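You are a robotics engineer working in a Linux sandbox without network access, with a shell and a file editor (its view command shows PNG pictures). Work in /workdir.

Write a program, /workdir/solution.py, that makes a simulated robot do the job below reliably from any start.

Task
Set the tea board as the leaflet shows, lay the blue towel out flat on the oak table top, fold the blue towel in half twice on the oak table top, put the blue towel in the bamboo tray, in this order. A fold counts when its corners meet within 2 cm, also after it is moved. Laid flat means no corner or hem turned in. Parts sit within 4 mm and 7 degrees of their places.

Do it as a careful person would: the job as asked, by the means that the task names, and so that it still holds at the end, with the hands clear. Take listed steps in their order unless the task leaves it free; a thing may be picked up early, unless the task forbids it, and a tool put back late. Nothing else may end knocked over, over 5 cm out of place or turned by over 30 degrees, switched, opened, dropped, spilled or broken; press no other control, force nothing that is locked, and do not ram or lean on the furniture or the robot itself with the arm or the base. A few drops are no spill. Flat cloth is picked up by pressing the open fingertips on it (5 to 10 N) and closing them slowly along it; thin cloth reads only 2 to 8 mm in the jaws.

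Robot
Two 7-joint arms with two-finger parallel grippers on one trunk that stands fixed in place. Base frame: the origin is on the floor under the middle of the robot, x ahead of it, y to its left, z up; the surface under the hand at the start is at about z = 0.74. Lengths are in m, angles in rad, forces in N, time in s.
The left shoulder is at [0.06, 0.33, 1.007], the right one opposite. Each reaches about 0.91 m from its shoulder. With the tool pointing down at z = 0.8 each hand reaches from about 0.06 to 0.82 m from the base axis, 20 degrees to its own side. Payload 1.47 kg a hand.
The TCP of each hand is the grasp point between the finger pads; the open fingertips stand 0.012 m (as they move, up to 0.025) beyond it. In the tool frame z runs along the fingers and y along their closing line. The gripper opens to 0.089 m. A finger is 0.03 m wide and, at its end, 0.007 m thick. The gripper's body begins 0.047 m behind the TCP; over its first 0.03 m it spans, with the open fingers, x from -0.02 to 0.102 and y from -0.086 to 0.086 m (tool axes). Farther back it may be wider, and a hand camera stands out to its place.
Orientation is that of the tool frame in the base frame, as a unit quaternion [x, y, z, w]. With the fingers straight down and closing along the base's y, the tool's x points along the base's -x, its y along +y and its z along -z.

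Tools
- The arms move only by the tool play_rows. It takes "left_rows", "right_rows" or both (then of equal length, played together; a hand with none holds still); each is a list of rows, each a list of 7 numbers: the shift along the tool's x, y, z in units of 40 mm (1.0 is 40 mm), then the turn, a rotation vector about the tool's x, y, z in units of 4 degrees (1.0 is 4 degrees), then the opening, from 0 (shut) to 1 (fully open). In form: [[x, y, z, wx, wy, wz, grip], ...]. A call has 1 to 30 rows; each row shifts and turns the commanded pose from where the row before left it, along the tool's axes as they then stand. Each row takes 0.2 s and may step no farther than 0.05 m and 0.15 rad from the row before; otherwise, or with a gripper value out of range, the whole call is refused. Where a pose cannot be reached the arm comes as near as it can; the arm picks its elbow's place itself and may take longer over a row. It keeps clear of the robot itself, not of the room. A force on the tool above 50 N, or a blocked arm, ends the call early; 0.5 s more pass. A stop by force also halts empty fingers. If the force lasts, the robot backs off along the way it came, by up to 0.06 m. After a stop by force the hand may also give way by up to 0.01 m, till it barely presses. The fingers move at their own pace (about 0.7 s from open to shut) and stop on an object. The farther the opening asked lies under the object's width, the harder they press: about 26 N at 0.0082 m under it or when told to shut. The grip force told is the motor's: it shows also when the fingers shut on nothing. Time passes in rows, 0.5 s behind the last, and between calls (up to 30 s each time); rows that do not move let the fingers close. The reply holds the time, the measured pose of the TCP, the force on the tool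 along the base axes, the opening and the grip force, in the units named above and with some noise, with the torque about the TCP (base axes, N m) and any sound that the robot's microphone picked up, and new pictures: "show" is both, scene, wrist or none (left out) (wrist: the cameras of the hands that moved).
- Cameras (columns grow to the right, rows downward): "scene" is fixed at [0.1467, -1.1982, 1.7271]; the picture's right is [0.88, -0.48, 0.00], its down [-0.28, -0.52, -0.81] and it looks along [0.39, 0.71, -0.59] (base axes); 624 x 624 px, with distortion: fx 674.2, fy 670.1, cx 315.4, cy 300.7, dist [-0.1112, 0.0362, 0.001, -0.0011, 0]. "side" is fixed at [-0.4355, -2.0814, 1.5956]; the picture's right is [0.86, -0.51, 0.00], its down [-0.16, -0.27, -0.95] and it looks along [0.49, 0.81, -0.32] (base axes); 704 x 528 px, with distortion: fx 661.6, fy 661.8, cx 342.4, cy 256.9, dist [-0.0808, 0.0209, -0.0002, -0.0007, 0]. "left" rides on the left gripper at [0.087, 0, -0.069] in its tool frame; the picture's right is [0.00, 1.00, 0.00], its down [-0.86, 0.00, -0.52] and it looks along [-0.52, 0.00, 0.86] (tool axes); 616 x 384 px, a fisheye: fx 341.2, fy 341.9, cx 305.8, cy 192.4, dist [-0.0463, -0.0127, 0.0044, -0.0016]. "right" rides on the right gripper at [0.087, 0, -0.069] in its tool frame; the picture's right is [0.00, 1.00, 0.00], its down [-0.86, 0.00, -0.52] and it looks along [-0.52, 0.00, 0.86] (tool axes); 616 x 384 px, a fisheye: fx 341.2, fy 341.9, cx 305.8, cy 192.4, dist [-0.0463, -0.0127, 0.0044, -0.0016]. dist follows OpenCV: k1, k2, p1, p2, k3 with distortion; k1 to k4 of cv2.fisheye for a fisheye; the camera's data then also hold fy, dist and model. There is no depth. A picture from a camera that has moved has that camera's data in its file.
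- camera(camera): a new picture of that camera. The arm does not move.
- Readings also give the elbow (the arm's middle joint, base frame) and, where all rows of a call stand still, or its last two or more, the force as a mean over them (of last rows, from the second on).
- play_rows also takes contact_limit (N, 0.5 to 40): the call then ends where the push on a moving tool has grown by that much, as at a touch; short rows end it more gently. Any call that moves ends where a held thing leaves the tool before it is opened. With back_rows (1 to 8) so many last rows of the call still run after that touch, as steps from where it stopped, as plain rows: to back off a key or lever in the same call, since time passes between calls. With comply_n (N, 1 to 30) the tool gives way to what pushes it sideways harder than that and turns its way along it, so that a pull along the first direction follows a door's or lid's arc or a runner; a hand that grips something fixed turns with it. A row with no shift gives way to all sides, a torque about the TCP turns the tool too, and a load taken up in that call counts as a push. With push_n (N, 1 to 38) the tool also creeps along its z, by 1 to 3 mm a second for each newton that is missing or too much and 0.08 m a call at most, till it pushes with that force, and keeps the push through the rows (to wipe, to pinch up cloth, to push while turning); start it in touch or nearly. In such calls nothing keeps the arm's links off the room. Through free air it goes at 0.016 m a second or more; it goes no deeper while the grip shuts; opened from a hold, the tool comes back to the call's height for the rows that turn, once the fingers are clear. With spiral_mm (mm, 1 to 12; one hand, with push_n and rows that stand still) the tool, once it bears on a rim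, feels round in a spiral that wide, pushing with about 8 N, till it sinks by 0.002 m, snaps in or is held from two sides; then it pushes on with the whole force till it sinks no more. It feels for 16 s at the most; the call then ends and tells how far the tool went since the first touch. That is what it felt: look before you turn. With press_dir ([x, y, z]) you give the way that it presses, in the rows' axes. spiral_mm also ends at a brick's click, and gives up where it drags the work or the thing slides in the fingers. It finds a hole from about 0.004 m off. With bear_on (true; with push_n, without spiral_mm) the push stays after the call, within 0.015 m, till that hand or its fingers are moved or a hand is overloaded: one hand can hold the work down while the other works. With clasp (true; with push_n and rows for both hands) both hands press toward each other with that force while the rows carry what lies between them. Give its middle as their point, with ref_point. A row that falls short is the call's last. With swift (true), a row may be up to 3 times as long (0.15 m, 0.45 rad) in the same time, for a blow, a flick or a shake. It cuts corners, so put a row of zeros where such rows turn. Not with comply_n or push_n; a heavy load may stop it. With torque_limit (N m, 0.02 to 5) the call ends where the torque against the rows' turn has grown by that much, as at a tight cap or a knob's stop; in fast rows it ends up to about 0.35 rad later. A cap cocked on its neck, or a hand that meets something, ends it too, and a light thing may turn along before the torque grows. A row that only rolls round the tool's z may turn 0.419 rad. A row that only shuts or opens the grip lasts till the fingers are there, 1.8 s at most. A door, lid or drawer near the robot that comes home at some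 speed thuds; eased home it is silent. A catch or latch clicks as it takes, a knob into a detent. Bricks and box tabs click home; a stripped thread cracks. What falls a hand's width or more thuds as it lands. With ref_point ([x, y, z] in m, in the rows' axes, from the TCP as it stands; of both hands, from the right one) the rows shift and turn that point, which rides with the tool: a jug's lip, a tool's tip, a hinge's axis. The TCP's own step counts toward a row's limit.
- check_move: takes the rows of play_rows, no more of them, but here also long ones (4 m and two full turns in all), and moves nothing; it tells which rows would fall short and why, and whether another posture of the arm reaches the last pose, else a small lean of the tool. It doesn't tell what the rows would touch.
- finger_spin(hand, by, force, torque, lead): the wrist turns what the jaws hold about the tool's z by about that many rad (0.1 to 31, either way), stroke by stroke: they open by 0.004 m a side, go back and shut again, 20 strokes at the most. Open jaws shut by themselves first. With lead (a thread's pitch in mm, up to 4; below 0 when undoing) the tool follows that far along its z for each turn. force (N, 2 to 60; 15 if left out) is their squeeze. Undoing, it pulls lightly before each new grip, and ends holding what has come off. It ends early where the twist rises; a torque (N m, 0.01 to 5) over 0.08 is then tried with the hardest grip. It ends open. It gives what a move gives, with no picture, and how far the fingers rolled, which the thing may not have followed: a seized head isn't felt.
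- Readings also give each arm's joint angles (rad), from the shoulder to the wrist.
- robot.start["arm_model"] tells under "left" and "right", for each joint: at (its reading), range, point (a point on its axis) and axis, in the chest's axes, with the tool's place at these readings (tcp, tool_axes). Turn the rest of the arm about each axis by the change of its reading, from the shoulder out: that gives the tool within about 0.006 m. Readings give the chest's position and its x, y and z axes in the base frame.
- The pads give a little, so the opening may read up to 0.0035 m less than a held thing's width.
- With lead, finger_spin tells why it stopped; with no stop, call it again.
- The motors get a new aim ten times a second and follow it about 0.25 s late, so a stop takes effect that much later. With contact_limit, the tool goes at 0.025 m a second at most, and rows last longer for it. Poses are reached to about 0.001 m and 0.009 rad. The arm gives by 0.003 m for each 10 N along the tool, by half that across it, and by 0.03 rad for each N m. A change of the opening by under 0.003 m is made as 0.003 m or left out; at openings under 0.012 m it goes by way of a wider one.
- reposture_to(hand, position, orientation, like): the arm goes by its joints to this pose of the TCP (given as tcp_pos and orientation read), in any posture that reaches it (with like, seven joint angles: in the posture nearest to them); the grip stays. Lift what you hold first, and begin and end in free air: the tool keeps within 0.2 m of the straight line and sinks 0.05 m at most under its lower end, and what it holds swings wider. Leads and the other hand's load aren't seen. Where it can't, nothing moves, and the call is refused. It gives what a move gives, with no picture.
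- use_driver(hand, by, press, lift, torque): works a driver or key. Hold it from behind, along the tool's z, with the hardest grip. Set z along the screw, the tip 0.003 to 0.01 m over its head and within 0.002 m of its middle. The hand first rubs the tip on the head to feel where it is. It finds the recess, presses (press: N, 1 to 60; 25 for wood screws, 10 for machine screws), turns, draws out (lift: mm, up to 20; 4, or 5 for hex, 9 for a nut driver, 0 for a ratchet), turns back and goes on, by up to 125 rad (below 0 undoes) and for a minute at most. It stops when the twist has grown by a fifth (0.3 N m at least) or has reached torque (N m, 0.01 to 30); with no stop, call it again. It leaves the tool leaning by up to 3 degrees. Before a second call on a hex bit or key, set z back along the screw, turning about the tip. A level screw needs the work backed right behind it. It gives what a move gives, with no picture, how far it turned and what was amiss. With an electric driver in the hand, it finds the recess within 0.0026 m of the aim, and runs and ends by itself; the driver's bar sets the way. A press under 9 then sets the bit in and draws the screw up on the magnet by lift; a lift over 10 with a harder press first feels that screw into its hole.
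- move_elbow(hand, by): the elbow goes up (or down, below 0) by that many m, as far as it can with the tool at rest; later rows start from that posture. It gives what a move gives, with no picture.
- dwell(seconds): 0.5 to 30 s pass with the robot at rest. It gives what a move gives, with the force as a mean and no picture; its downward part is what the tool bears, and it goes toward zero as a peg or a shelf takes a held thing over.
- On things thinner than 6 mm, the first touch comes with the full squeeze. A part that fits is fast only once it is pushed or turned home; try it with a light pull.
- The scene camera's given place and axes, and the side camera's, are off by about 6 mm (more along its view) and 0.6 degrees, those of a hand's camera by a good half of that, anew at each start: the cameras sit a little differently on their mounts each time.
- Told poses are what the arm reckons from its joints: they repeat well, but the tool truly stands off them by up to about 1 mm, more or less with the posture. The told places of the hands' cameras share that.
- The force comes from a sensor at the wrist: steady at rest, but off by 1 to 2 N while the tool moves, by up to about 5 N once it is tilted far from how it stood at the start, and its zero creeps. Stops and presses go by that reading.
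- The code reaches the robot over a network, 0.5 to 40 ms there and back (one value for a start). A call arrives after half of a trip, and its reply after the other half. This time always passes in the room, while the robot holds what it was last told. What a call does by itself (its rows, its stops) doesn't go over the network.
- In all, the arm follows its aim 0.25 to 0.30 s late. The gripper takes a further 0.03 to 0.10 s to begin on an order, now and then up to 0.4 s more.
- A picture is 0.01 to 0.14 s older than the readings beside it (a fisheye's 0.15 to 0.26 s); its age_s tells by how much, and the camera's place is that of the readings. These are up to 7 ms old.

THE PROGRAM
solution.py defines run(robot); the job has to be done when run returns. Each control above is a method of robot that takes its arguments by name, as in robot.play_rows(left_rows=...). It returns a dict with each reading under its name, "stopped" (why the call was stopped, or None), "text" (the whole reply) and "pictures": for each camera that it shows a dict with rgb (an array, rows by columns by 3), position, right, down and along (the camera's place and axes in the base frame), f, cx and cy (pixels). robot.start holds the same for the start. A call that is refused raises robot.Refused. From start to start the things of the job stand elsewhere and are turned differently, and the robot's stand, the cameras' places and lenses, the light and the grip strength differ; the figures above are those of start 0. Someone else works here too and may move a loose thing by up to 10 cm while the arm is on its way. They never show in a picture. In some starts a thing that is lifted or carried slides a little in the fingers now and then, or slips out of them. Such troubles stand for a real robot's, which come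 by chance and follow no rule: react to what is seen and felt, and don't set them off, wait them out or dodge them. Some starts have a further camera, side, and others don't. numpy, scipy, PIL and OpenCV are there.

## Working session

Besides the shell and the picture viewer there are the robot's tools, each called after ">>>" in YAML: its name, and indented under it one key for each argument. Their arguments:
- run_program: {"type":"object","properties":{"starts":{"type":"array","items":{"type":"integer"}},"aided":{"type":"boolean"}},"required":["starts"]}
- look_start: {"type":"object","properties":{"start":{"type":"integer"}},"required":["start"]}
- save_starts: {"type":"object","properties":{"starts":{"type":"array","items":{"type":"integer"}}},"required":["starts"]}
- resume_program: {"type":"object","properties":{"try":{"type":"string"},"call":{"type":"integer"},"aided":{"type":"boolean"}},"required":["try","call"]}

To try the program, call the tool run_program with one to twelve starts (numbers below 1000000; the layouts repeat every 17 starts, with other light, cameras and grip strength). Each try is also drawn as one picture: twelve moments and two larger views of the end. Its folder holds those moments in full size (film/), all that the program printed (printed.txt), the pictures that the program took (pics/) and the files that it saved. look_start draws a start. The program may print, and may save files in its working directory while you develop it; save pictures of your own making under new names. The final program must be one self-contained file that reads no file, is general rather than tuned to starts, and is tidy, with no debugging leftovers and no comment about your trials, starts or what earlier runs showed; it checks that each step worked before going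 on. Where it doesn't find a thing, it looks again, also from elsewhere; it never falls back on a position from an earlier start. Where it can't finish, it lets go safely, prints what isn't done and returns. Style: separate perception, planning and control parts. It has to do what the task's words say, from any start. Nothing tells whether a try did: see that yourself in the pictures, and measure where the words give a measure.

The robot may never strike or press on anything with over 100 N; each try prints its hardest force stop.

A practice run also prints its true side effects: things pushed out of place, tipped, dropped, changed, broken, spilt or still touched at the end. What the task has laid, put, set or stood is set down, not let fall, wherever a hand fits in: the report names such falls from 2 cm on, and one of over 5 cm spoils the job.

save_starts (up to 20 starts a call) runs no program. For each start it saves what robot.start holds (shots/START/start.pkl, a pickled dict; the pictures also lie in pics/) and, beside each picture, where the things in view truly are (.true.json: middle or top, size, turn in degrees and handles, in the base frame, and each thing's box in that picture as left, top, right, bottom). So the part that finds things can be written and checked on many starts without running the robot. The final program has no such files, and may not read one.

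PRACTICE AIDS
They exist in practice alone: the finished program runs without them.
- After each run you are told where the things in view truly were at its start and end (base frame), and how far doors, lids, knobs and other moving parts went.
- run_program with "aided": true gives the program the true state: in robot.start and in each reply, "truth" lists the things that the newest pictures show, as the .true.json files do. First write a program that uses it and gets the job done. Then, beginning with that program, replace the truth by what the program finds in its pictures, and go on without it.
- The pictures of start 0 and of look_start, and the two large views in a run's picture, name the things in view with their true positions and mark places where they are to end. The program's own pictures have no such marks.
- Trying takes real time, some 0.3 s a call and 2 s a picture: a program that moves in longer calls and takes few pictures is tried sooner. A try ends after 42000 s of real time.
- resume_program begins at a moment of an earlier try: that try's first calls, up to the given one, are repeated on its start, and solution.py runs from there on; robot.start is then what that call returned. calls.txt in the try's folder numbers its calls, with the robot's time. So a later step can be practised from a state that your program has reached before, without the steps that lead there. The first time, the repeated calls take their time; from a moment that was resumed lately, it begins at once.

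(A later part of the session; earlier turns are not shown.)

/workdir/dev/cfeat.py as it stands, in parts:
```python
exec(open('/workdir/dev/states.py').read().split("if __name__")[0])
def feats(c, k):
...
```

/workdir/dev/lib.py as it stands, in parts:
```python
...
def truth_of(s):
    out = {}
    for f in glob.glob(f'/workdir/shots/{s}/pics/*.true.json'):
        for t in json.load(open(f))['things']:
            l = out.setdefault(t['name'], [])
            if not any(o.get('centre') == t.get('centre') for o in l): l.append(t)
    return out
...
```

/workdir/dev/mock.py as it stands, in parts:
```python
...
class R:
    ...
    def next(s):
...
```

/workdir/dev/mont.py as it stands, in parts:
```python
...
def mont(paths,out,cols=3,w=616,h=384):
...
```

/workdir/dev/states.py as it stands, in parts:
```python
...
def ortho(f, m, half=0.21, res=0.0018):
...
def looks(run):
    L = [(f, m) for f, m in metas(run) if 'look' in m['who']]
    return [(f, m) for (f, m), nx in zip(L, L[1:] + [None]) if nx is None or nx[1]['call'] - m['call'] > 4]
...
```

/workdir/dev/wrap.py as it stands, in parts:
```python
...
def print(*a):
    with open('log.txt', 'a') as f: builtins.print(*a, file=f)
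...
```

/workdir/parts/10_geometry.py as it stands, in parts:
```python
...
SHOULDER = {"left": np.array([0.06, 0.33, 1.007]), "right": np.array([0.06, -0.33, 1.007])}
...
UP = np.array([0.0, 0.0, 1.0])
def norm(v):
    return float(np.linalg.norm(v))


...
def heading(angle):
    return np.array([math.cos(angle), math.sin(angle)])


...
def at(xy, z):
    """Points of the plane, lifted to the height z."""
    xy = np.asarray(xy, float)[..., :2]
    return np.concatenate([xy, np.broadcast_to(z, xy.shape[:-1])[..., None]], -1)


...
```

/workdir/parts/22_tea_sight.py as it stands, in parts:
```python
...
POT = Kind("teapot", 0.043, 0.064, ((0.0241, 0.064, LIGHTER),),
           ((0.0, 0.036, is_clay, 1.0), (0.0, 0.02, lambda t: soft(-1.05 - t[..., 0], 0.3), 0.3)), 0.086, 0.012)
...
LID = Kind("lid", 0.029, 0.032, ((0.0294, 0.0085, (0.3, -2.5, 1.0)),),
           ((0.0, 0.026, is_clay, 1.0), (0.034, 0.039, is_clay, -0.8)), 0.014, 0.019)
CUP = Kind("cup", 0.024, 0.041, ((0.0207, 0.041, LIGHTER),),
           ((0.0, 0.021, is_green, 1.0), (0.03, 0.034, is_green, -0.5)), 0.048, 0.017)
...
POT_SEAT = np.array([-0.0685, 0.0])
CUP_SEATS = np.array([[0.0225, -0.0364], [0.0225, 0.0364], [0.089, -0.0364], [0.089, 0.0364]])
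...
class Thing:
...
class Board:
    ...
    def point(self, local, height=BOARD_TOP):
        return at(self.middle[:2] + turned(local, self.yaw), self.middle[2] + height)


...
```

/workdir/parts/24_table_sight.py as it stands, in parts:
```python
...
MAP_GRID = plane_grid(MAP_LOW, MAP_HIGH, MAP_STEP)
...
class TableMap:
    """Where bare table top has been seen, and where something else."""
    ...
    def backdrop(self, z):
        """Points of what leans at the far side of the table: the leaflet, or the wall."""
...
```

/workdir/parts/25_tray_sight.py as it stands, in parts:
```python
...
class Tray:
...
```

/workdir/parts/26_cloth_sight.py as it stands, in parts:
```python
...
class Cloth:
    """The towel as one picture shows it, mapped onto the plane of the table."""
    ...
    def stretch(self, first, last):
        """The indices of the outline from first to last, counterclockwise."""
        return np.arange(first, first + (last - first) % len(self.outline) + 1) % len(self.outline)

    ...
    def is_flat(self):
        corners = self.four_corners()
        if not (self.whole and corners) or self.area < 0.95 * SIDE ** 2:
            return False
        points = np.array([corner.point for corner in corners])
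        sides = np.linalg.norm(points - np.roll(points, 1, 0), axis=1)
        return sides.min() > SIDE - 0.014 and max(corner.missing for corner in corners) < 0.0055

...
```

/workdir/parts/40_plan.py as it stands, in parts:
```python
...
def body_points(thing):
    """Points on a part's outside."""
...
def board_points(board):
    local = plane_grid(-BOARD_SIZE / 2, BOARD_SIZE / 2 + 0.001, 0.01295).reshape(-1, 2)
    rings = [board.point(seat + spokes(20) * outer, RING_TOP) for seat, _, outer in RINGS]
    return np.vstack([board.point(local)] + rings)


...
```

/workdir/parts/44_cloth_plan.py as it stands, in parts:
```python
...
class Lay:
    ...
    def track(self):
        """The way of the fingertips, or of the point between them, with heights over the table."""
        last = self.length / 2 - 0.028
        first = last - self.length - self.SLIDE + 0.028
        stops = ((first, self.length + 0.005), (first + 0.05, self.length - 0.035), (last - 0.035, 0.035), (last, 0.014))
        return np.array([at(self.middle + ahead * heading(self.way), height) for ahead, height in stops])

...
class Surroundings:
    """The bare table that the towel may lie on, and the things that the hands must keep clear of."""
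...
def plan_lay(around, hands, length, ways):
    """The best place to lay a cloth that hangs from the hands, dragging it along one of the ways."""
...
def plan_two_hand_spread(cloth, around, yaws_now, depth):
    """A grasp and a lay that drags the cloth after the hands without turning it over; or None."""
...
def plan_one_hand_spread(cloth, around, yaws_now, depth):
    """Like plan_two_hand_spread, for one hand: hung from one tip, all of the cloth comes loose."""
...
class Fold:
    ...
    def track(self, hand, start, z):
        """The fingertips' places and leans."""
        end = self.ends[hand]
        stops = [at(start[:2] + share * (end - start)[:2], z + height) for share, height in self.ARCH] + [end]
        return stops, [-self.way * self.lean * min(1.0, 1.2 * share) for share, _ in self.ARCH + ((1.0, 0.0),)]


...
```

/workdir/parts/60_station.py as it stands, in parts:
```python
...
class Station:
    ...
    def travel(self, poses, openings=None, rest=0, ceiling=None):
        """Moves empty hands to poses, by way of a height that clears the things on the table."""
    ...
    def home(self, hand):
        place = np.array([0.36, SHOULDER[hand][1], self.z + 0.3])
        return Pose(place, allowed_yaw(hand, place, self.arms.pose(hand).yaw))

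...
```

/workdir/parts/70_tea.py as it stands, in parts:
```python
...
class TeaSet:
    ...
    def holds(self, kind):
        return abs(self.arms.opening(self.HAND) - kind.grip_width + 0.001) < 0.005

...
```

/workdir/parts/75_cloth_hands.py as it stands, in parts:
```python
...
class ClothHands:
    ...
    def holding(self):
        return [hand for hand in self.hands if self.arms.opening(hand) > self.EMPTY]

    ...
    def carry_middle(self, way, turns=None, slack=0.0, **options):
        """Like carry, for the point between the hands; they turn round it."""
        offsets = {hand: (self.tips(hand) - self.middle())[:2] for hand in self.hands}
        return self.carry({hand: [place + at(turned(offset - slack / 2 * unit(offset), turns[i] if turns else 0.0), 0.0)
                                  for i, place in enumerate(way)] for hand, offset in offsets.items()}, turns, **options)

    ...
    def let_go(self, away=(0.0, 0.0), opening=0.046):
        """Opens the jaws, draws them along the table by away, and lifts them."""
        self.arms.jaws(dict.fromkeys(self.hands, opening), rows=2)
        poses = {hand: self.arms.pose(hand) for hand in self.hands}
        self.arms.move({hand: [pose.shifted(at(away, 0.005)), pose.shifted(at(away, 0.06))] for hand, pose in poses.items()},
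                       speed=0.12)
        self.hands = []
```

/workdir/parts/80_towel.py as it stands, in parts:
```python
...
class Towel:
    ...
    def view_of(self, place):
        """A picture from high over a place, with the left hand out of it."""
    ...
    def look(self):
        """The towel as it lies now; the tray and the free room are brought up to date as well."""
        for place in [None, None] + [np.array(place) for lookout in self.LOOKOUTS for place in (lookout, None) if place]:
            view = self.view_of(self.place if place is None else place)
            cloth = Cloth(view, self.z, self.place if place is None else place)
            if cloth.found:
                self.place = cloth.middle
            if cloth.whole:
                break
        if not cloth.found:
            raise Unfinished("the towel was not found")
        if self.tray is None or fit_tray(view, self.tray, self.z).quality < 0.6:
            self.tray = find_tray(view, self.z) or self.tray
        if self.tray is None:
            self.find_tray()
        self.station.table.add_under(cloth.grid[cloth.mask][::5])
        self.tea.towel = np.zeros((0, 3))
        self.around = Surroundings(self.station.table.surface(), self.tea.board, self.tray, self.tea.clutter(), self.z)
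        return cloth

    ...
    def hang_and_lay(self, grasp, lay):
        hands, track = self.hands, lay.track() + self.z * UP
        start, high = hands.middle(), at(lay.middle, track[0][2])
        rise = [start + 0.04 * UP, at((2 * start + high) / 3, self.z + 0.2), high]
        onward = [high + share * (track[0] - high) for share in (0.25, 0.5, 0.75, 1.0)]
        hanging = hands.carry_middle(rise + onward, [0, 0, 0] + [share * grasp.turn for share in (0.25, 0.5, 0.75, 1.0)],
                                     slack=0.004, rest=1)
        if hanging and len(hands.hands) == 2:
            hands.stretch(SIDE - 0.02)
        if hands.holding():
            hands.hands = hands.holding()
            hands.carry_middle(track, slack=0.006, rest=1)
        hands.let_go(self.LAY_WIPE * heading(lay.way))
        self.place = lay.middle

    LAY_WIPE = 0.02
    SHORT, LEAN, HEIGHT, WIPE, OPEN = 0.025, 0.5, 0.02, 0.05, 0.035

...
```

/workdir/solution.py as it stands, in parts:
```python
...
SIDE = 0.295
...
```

```bash
cd /workdir; cat dev/mock.py dev/lib.py dev/states.py dev/mont.py; sed -n 1,60p dev/exp6.py; ls runs | tail -30
```

```text
"""Kinematic stand-in for the robot with a drawn table; catches Python errors. usage: mock.py START [state]"""
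import sys, os, pickle, json, shutil, numpy as np, cv2
from scipy.spatial.transform import Rotation
S = int(sys.argv[1]); d = f'/tmp/mock_start{S}'; shutil.rmtree(d, ignore_errors=True); os.makedirs(d + '/pics'); os.chdir(d)
G = {}; exec(compile(open('/workdir/solution.py').read(), 'solution.py', 'exec'), G)
sys.path.insert(0, '/workdir/dev')
import glob
truth = []
for f in glob.glob(f'/workdir/shots/{S}/pics/*.true.json'):
    for t in json.load(open(f))['things']:
        if not any(o['name'] == t['name'] and o.get('centre') == t.get('centre') for o in truth): truth.append(t)
tw = [t for t in truth if t['name'] == 'blue towel'][0]; cx, cy, _ = [t for t in truth if t['name'] == 'oak table top'][0]['top']
SHAPES = [[(0, .18), (-.1, -.05), (0, -.18), (.03, 0)], [(0, .18), (-.1, -.05), (0, -.18), (.1, -.05)], [(-.135, .135), (-.135, -.135), (.135, -.135), (.135, .135)]]
class R:
    class Refused(Exception): pass
    def __init__(s):
        s.start = pickle.load(open(f'/workdir/shots/{S}/start.pkl', 'rb')); s.start['truth'] = truth; s.r = dict(s.start); s.n = 0; s.stage = -1; s.shut = False; s.next()
        s.r['stopped'] = None; s.r['text'] = ''
    def next(s):
        s.stage += 1; m = np.array([cx - .15, cy + .09])
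        sq = np.array(SHAPES[2])
        if s.stage == 0: s.poly = m + np.array([(0, .12), (-.08, 0.04), (-.06, -.03), (0, -.08), (.06, -.03), (.08, .04)]); C = [m, m, m, s.poly[0]]
        elif s.stage == 1: s.poly = m + np.array([(0.0, .18), (-.1, -.08), (0, -.18), (.1, -.08)]) @ np.array([[.8, -.6], [.6, .8]]); C = [m, s.poly[2], m, s.poly[0]]
        elif s.stage == 2: s.poly = m + sq * [0.7, 1]; C = [s.poly[0], s.poly[1], m, m]
        elif s.stage == 3: s.poly = m + sq; C = s.poly
        elif s.stage == 4: s.poly = m + sq * [.5, 1] - [.067, 0]; C = m + sq[[0, 1, 1, 0]]
        else: s.poly = m + sq * .5 - [.067, -.067]; C = m + sq[[0] * 4]
        tw['own_corners'] = [[*p, 0.741] for p in np.array(C).tolist()]; tw['lies_open'] = 1.0 if s.stage == 3 else 0.5
    def play_rows(s, left_rows=None, right_rows=None, **k):
        s.r = dict(s.r)
        assert not (left_rows and right_rows) or len(left_rows) == len(right_rows)
        was = s.shut
        for h, rows in (('left', left_rows), ('right', right_rows)):
            if not rows: continue
            assert 1 <= len(rows) <= 30
            p = np.array(s.r[h + '_tcp_pos']); M = Rotation.from_quat(s.r[h + '_orientation'])
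            for r in rows:
                assert np.linalg.norm(r[:3]) * .04 <= .0501 and np.radians(np.linalg.norm(r[3:6]) * 4) <= .1501 and 0 <= r[6] <= 1, r
                p = p + M.apply(np.array(r[:3]) * .04); M = M * Rotation.from_rotvec(np.radians(np.array(r[3:6]) * 4))
                assert p[2] > 0.755, p
            s.r[h + '_tcp_pos'] = np.round(p, 4).tolist(); s.r[h + '_orientation'] = M.as_quat().tolist(); s.r[h + '_opening'] = max(0.002, rows[-1][6] * .089)
            s.shut = rows[-1][6] == 0
            st = G['arm_stretch'](h, G['Pose'].from_axes(p, M.as_matrix(), 0))
            if st > 0.64: print('STRETCH', h, p, st)
        if was and not s.shut: s.next()
        s.r['time'] += 0.5 + 0.2 * len(left_rows or right_rows)
        return s.r
    def reposture_to(s, hand, position, orientation, like=None):
        s.r = dict(s.r); s.r[hand + '_tcp_pos'] = position; s.r[hand + '_orientation'] = orientation; return s.r
    def move_elbow(s, **k): return s.r
    def dwell(s, **k): return s.r
    def check_move(s, **k): return {'text': 'every row is in reach'}
    def camera(s, camera):
        pic = dict(s.start['pictures'][camera]); pic['rgb'] = np.full((384, 616, 3), (180, 140, 90), np.uint8)
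        v = G['View'](pic, G['Pose'].from_axes(s.r[camera + '_tcp_pos'], Rotation.from_quat(s.r[camera + '_orientation']).as_matrix(), 0), 0.089, np.zeros(6))
        pts = np.vstack([np.linspace(a, b, 20) for a, b in zip(s.poly, np.roll(s.poly, -1, 0))])
        cv2.fillPoly(pic['rgb'], [np.round(v.project(G['at'](pts, .742))).astype(np.int32)], (50, 75, 130))
        s.n += 1; cv2.imwrite('pics/%03d_%s.png' % (s.n, camera), pic['rgb'][..., ::-1])
        return {'pictures': {camera: pic}, 'truth': truth}
G['run'](R()); print(open('log.txt').read())
import glob, json, pickle, sys
for f in sorted(glob.glob('/workdir/parts/*.py')): exec(compile(open(f).read(), f, 'exec'))
def pic_of(path):
    d = json.load(open(path + '.json')); d['rgb'] = cv2.imread(path + '.png')[..., ::-1].copy(); return d
def truth_of(s):
    out = {}
    for f in glob.glob(f'/workdir/shots/{s}/pics/*.true.json'):
        for t in json.load(open(f))['things']:
            l = out.setdefault(t['name'], [])
            if not any(o.get('centre') == t.get('centre') for o in l): l.append(t)
    return out
sys.path.insert(0, '/workdir/dev')
from mont import mont
NAMES = {'clay teapot': POT, 'tea infuser': INFUSER, 'teapot lid': LID, 'tea cup': CUP}
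def load(path, mount=None):
    if path.endswith('.png'): path = path[:-4]
    m = json.load(open(path + '.meta'))
    pic = pic_of(path)
    if m.get('tcp'): pose = Pose.from_axes(m['tcp'], Rotation.from_quat(m['quat']).as_matrix(), 0)
    else:
        R = Rotation.from_matrix(np.array([pic[k] for k in ('right', 'down', 'along')]).T @ CAMERA_AXES).as_matrix()
        pose = Pose.from_axes(np.array(pic['position']) - R @ CAMERA_IN_TOOL, R, 0)
    v = View(pic, pose, m['opening'], np.array(m['mount'] if mount is None else mount)); v.meta = m; v.path = path
    return v
def metas(run):
    for f in sorted(glob.glob(f'/workdir/runs/{run}/pics/*.meta')):
        yield f[:-5], json.load(open(f))
def crop(v, point, radius, marks=(), size=300, text=''):
    px = v.project(point); r = radius / norm(v.place - point) * 345; k = size / 2 / r
    x0, y0 = px[0] - r, px[1] - r
    im = cv2.warpAffine(v.rgb[..., ::-1].astype(np.uint8), np.array([[k, 0, -x0 * k], [0, k, -y0 * k]]), (size, size), flags=cv2.INTER_CUBIC)
    for pts, c in marks:
        for p in v.project(np.atleast_2d(pts)): cv2.circle(im, (int((p[0] - x0) * k + .5), int((p[1] - y0) * k + .5)), 1, c, -1)
    cv2.putText(im, text, (3, 13), 0, 0.42, (0, 255, 255), 1)
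    return im
def true_things(m, name):
    return [t for t in m['truth'] if t['name'] == name]
def true_foot(t): return np.array(t['centre'][:2] + [t['foot_top_z'][0]])
exec(open('/workdir/dev/lib.py').read())
def ortho(f, m, half=0.21, res=0.0018):
    v = load(f); t = [t for t in m['truth'] if 'towel' in t['name']]
    if not t: return np.zeros((int(2*half/res), int(2*half/res), 3), np.uint8), None, v
    t = t[0]; C = np.array(t['own_corners']); c = np.array(t['centre'][:2])
    n = int(2 * half / res); a = half - np.arange(n) * res
    g = c + np.stack(np.meshgrid(a, a, indexing='ij'), -1)     # x up, y left
    im = v.sample(at(g, 0.742), v.rgb)[0][..., ::-1].astype(np.uint8).copy()
    px = lambda p: (int(round((half - (p[1] - c[1])) / res)), int(round((half - (p[0] - c[0])) / res)))
    for i, p in enumerate(v.slide_to(C, 0.742)):
        cv2.circle(im, px(p), 3, (0, 0, 255), 1); cv2.putText(im, str(i), (px(p)[0] + 4, px(p)[1]), 0, 0.4, (0, 255, 255), 1)
    cv2.putText(im, '%s %d %.2f' % (f.split('start')[1].split('/')[0], m['call'], t['lies_open']), (2, 12), 0, 0.4, (255, 255, 255), 1)
    return im, px, v
def looks(run):
    L = [(f, m) for f, m in metas(run) if 'look' in m['who']]
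    return [(f, m) for (f, m), nx in zip(L, L[1:] + [None]) if nx is None or nx[1]['call'] - m['call'] > 4]
if __name__ == '__main__':
    rows = []
    for s in sys.argv[2:]:
        ims = [ortho(f, m)[0] for f, m in looks(f'{sys.argv[1]}_start{s}')][:8]
        rows.append(np.hstack(ims + [ims[0] * 0] * (8 - len(ims))))
    cv2.imwrite('/tmp/a.png', np.vstack(rows))
import cv2,numpy as np,sys
def mont(paths,out,cols=3,w=616,h=384):
    ims=[]
    for p in paths:
        i=cv2.imread(p) if isinstance(p,str) else p
        s=min(w/i.shape[1],h/i.shape[0]); i=cv2.resize(i,None,fx=s,fy=s,interpolation=cv2.INTER_CUBIC if s>1 else cv2.INTER_AREA)
        c=np.zeros((h,w,3),np.uint8); c[:i.shape[0],:i.shape[1]]=i[:h,:w]
        if isinstance(p,str): cv2.putText(c,p.split('/')[-1][:-4],(4,14),0,0.5,(0,255,255),1)
        ims.append(c)
    while len(ims)%cols: ims.append(np.zeros_like(ims[0]))
    cv2.imwrite(out,np.vstack([np.hstack(ims[i:i+cols]) for i in range(0,len(ims),cols)]))
if __name__=='__main__':
    mont(sys.argv[4:],'/tmp/a.png',int(sys.argv[1]),int(sys.argv[2]),int(sys.argv[3]))
STARTS5 = [0, 2, 4, 5, 8, 11, 12, 13, 1, 7, 14, 15]
class Exp:
    def __init__(s, robot):
        s.spy = Spy(robot); s.st = Station(s.spy); s.spy.station = s.st; s.spy.cloth = False; s.A = s.st.arms
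        s.H = ClothHands(s.st); s.z = 0.74; s.k = STARTS5.index(START) if START in STARTS5 else 0
        T = robot.start['truth']; get = lambda n: [t for t in T if t['name'] == n]
        cx, cy, _ = get('oak table top')[0]['top']; s.tray = np.array([cx - .185, cy + .35])
        pts = [at(s.tray + np.array([a, b]), 0.762) for a in np.linspace(-.1025, .1025, 42) for b in np.linspace(-.1025, .1025, 42) if max(abs(a), abs(b)) > .094]
        pts = [np.array(pts)]
        for t in T:
            if t['name'] in ('tea cup', 'clay teapot', 'tea infuser', 'teapot lid'): pts.append(at(t['centre'][:2] + spokes(16) * t['size'][1] / 2, t['foot_top_z'][1]))
            if t['name'] == 'tea board': pts.append(board_points(Board(at(t['centre'][:2], 0.74), math.radians(t['yaw']))))
        s.clutter = np.vstack(pts)
        free = (abs(MAP_GRID[..., 0] - cx) < .32) & (abs(MAP_GRID[..., 1] - cy) < .505) & (np.max(abs(MAP_GRID - s.tray), -1) > .1025) & ~((MAP_GRID[..., 0] > cx + .1) & (MAP_GRID[..., 1] < cy + .04))
        free[map_cells(s.clutter)] = False
        s.room = (ndimage.distance_transform_edt(free) - ndimage.distance_transform_edt(~free)) * MAP_STEP
        s.middle = np.array(s.spy.towel()['centre'][:2])
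    def look(s, tag):
        s.st.travel('left', Pose(np.array([0.36, max(0.45, s.middle[1] + 0.33), 1.0]), allowed_yaw('left', np.array([0.36, 0.5]), s.A.pose('left').yaw)), ceiling=0.15)
        b = angle_of(s.middle - SHOULDER['right'][:2])
        for _ in range(2):
            pose = looking_at(at(s.middle - 0.07 * heading(b), s.z), 0.45, b - math.pi, 0.6)
            v = s.st.look_from('right', pose, MAX_OPENING, ceiling=0.15)
            c = Cloth(v, s.z, s.middle); s.middle = c.middle
            if c.whole: break
        t = s.spy.towel(); s.C = np.array(t['own_corners'])
        print(tag, v.path if hasattr(v, 'path') else len(_glob.glob('pics/*.meta')), 'call', s.spy.n, 't %.0f' % s.spy.last['time'], 'open', t['lies_open'], 'top', t['top_z'], 'area %.4f' % c.area, c.whole, s.C.tolist())
        return c, t
    def exposed(s, c):
        out = {}
        for i, p in enumerate(s.C):
            d = np.linalg.norm(c.outline - p[:2], axis=1); j = int(np.argmin(d)); n = len(d)
            if d[j] > 0.016 or p[2] > 0.755: continue
            ang = lambda j: math.acos(np.clip(unit(c.outline[(j + 12) % n] - c.outline[j % n]) @ unit(c.outline[(j - 12) % n] - c.outline[j % n]), -1, 1))
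            j = min(range(j - 8, j + 9), key=ang) % n
            a, b = unit(c.outline[(j + 14) % n] - c.outline[j]), unit(c.outline[(j - 14) % n] - c.outline[j])
            if ang(j) < 2.1 and a @ left_of(b) < 0: out[i] = (j, Hold(p[:2], angle_of(a + b), 0.034))
        return out
    def edge_hold(s, c, j, shift=np.zeros(2)):
        n = len(c.outline)
        return Hold(c.outline[j % n] + shift, angle_of(left_of(c.outline[(j + 8) % n] - c.outline[(j - 8) % n])), 0.028)
    def now(s): return {h: s.A.pose(h).yaw for h in SHOULDER}
    def lay(s, lay, span):
        ways = {h: [at(lay.middle - back * heading(lay.way) + (span / 2 if h == 'left' else -span / 2) * lay.across(), s.z + up) for back, up in lay.track()] for h in s.H.hands}
        ok = s.H.carry(ways, s.H.yaws(), rest=1)
        print('  laid', ok, [s.A.opening(h) for h in s.H.hands], 'clear %.3f' % lay.clearance, lay.middle, round(math.degrees(lay.way)))
        s.H.let_go(); s.middle = lay.middle - heading(lay.way) * lay.length / 2
    def kite(s, hold, c):
        best = None
        for hand in SHOULDER:
            lay = plan_lay(s.room, [hand], 0.0, 0.37, [(w, 0.0) for w in np.radians(np.arange(0, 360, 10))])
            turn = wrap(lay.way + math.pi - hold.inward + [0, 0, math.pi, math.pi / 2][s.k % 4] * 1.0)
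              for op in (0.046, 0.036):
                h = replace(hold, opening=op, depth=min(hold.depth, op - 0.006))
                yaws, merit = plan_pinches({hand: h}, t, {hand: lay.middle}, s.z, s.clutter, s.now())
                merit += min(lay.clearance, 0.03) * 0.3 + op * 0.3
                if yaws and (best is None or merit > best[0]): best = (merit, hand, h, yaws, t, lay)
        merit, hand, h, yaws, turn, lay = best
        if hand == 'left': s.st.park('right')
011_start12
011_start13
011_start2
011_start4
011_start5
011_start8
012_start0
012_start1
012_start11
012_start12
012_start13
012_start14
012_start15
012_start2
012_start4
012_start5
012_start7
012_start8
013_start13
013_start22
013_start30
013_start39
013_start47
013_start5
013_start56
013_start64
013_start73
013_start81
013_start90
013_start98
```

View /workdir/start0/pics/000_scene.png

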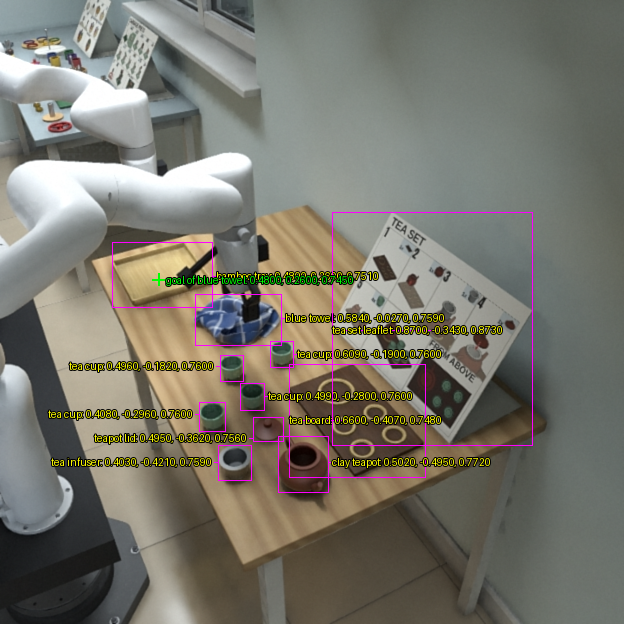

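```bash
cd /workdir; python3 - <<'E'
import re
p='parts/80_towel.py'; s=open(p).read()
old=s[s.index("        for place in [None, None]"):s.index("        if not cloth.found:")]
new='''        lookouts = iter(self.LOOKOUTS)
        for _ in range(len(self.LOOKOUTS) + 3):
            view = self.view_of(self.place)
            cloth = Cloth(view, self.z, self.place)
            moved, self.place = norm(cloth.middle - self.place), cloth.middle
            if cloth.whole or (cloth.found and moved < 0.02):
                break
            if not cloth.found:
                self.place = np.array(next(lookouts, self.LOOKOUTS[0]))
'''
s=s.replace(old,new)
old=s[s.index("        if hanging and len(hands.hands) == 2:"):s.index("        hands.let_go(self.LAY_WIPE")]
new='''        if hanging and len(hands.hands) == 2:
            hands.stretch(SIDE - 0.02)
        if len(hands.holding()) == len(hands.hands):
            hands.carry_middle(track, slack=0.006, rest=1)
        elif hands.holding():
            hands.hands = hands.holding()
            self.station.travel({hand: self.station.home(hand) for hand in SHOULDER if hand not in hands.hands})
            lay = plan_lay(self.around, hands.hands, 1.3 * SIDE, np.radians(np.arange(0, 360, 15))) or lay
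            hands.carry_middle(lay.track() + self.z * UP, rest=1)
'''
s=s.replace(old,new)
open(p,'w').write(s)
E
cat > dev/plancheck.py <<'E'
exec(open('/workdir/dev/states.py').read().split("if __name__")[0])
import time
def world(s):
    T = truth_of(s % 17); cx, cy, _ = T['oak table top'][0]['top']; b = T['tea board'][0]
    board = Board(at(b['centre'][:2], 0.74), math.radians(b['yaw']))
    things = [Thing(POT, board.point(POT_SEAT), 1, board.yaw + math.pi / 2), Thing(LID, board.point(POT_SEAT, .071))] + [Thing(CUP, board.point(c)) for c in CUP_SEATS]
    surface = (abs(MAP_GRID[..., 0] - cx) < .32) & (abs(MAP_GRID[..., 1] - cy) < .505) & ~((MAP_GRID[..., 0] > cx + .12) & (MAP_GRID[..., 1] < cy + .0))
    tm = TableMap(); tm.top = surface; tm.seen[:] = True
    tray = Tray(np.array([cx - .185, cy + .35]), 0.0)
    clutter = np.vstack([body_points(t) for t in things] + [board_points(board), tm.backdrop(.74)])
    return Surroundings(surface, board, tray, clutter, .74), tray, board
if __name__ == '__main__':
    ims = []
    for s in map(int, sys.argv[2:]):
        around, tray, board = world(s)
        for f, m in looks(f'{sys.argv[1]}_start{s}')[:6]:
            im, px, v = ortho(f, m, .25, .0016)
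            t = [t for t in m['truth'] if 'towel' in t['name']][0]
            t0 = time.time(); c = Cloth(v, .74, t['centre']); t1 = time.time()
            plan = plan_two_hand_spread(c, around, {'left': 3.14, 'right': -3.14}, .036); t2 = time.time()
            one = plan_one_hand_spread(c, around, {'left': 3.14, 'right': -3.14}, .036); t3 = time.time()
            for k in c.corners: cv2.putText(im, '%.1f' % k.chance, (px(k.point)[0] - 22, px(k.point)[1] - 3), 0, .35, (255, 255, 255), 1)
            for pl, col in ((plan, (0, 255, 0)), (one, (255, 0, 255))):
                if not pl: continue
                for h, hold in pl[0].holds.items():
                    cv2.line(im, px(hold.point - .012 * heading(hold.inward)), px(hold.point + hold.depth * heading(hold.inward)), col, 2 if pl is plan else 1)
                    if pl is plan: cv2.putText(im, h[0], px(hold.point - .025 * heading(hold.inward)), 0, .45, col, 1)
                if pl is plan: cv2.arrowedLine(im, px(pl[1].track()[0]), px(pl[1].track()[-1]), col, 1, tipLength=.05)
            print(s, m['call'], 'flat' if c.is_flat() else '', t['lies_open'], '%.2f %.2f %.2f' % (t1 - t0, t2 - t1, t3 - t2), plan and 'turn %.2f merit %.3f lay %s %.0f %.3f' % (plan[0].turn, plan[0].merit, plan[1].middle, math.degrees(plan[1].way), plan[1].merit), one and list(one[0].holds))
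            ims.append(im)
    mont(ims, '/tmp/a.png', 6, 312, 312)
E
python3 dev/plancheck.py 012 0 2 4 5
```

```text
0 5  0.29 0.08 0.14 0.42 turn 0.41 merit 0.005 lay [ 0.54 -0.03] 180 -0.240 ['right']
0 17  0.48 0.06 0.11 0.37 turn 0.06 merit 0.022 lay [ 0.57  -0.025] 0 -0.050 ['left']
0 31  0.43 0.07 0.14 0.38 turn -0.03 merit 0.005 lay [ 0.57  -0.025] 0 -0.050 ['left']
0 41  0.45 0.07 0.16 0.42 turn 0.19 merit 0.002 lay [ 0.57  -0.025] 0 -0.050 ['left']
0 51  0.46 0.07 0.14 0.40 turn -0.04 merit 0.002 lay [ 0.57  -0.025] 0 -0.050 ['right']
0 61  0.46 0.07 0.17 0.50 turn -0.05 merit -0.000 lay [ 0.57  -0.025] 0 -0.050 ['right']
2 6  0.29 0.06 0.24 0.33 turn 0.18 merit 0.015 lay [0.4  0.02] 180 -0.023 ['right']
2 34  0.3 0.07 0.29 0.31 turn 0.26 merit 0.001 lay [0.4  0.02] 180 -0.023 ['right']
2 43  0.31 0.06 0.11 0.32 turn 0.33 merit 0.001 lay [0.4  0.02] 180 -0.023 ['left']
2 71  0.24 0.07 0.35 0.34 None ['left']
2 84  0.41 0.07 0.09 0.33 turn -0.19 merit 0.017 lay [0.4  0.02] 180 -0.023 ['left']
2 98  0.8 0.08 0.28 0.33 turn -1.62 merit 0.019 lay [0.43 0.02] 0 -0.016 ['right']
4 5  0.26 0.07 0.31 0.33 turn -0.58 merit 0.006 lay [0.49 0.08] 0 -0.033 ['left']
4 14  0.27 0.07 0.32 0.33 None ['left']
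4 23  0.27 0.06 0.30 0.33 turn -0.59 merit -0.000 lay [0.49 0.08] 0 -0.033 ['left']
4 35  0.63 0.06 0.09 0.35 turn 0.01 merit 0.029 lay [0.45  0.075] 180 -0.075 ['left']
4 47  0.61 0.07 0.20 0.33 turn 0.75 merit 0.001 lay [0.45  0.075] 180 -0.075 ['left']
4 60  0.66 0.07 0.09 0.33 turn 0.08 merit 0.029 lay [0.45  0.075] 180 -0.075 ['left']
5 5  0.34 0.07 0.10 0.35 turn 0.79 merit 0.021 lay [0.41  0.115] 175 -0.027 ['left']
5 15  0.35 0.07 0.10 0.34 turn 0.82 merit 0.025 lay [0.41  0.115] 175 -0.027 ['left']
5 24  0.35 0.06 0.10 0.34 turn 0.83 merit 0.022 lay [0.41  0.115] 175 -0.027 ['left']
5 33  0.36 0.06 0.10 0.33 turn 0.84 merit 0.028 lay [0.41  0.115] 175 -0.027 ['left']
5 42  0.35 0.06 0.09 0.34 turn 0.85 merit 0.021 lay [0.41  0.115] 175 -0.027 ['left']
5 52  0.35 0.06 0.10 0.33 turn 0.85 merit 0.022 lay [0.41  0.115] 175 -0.027 ['left']
```

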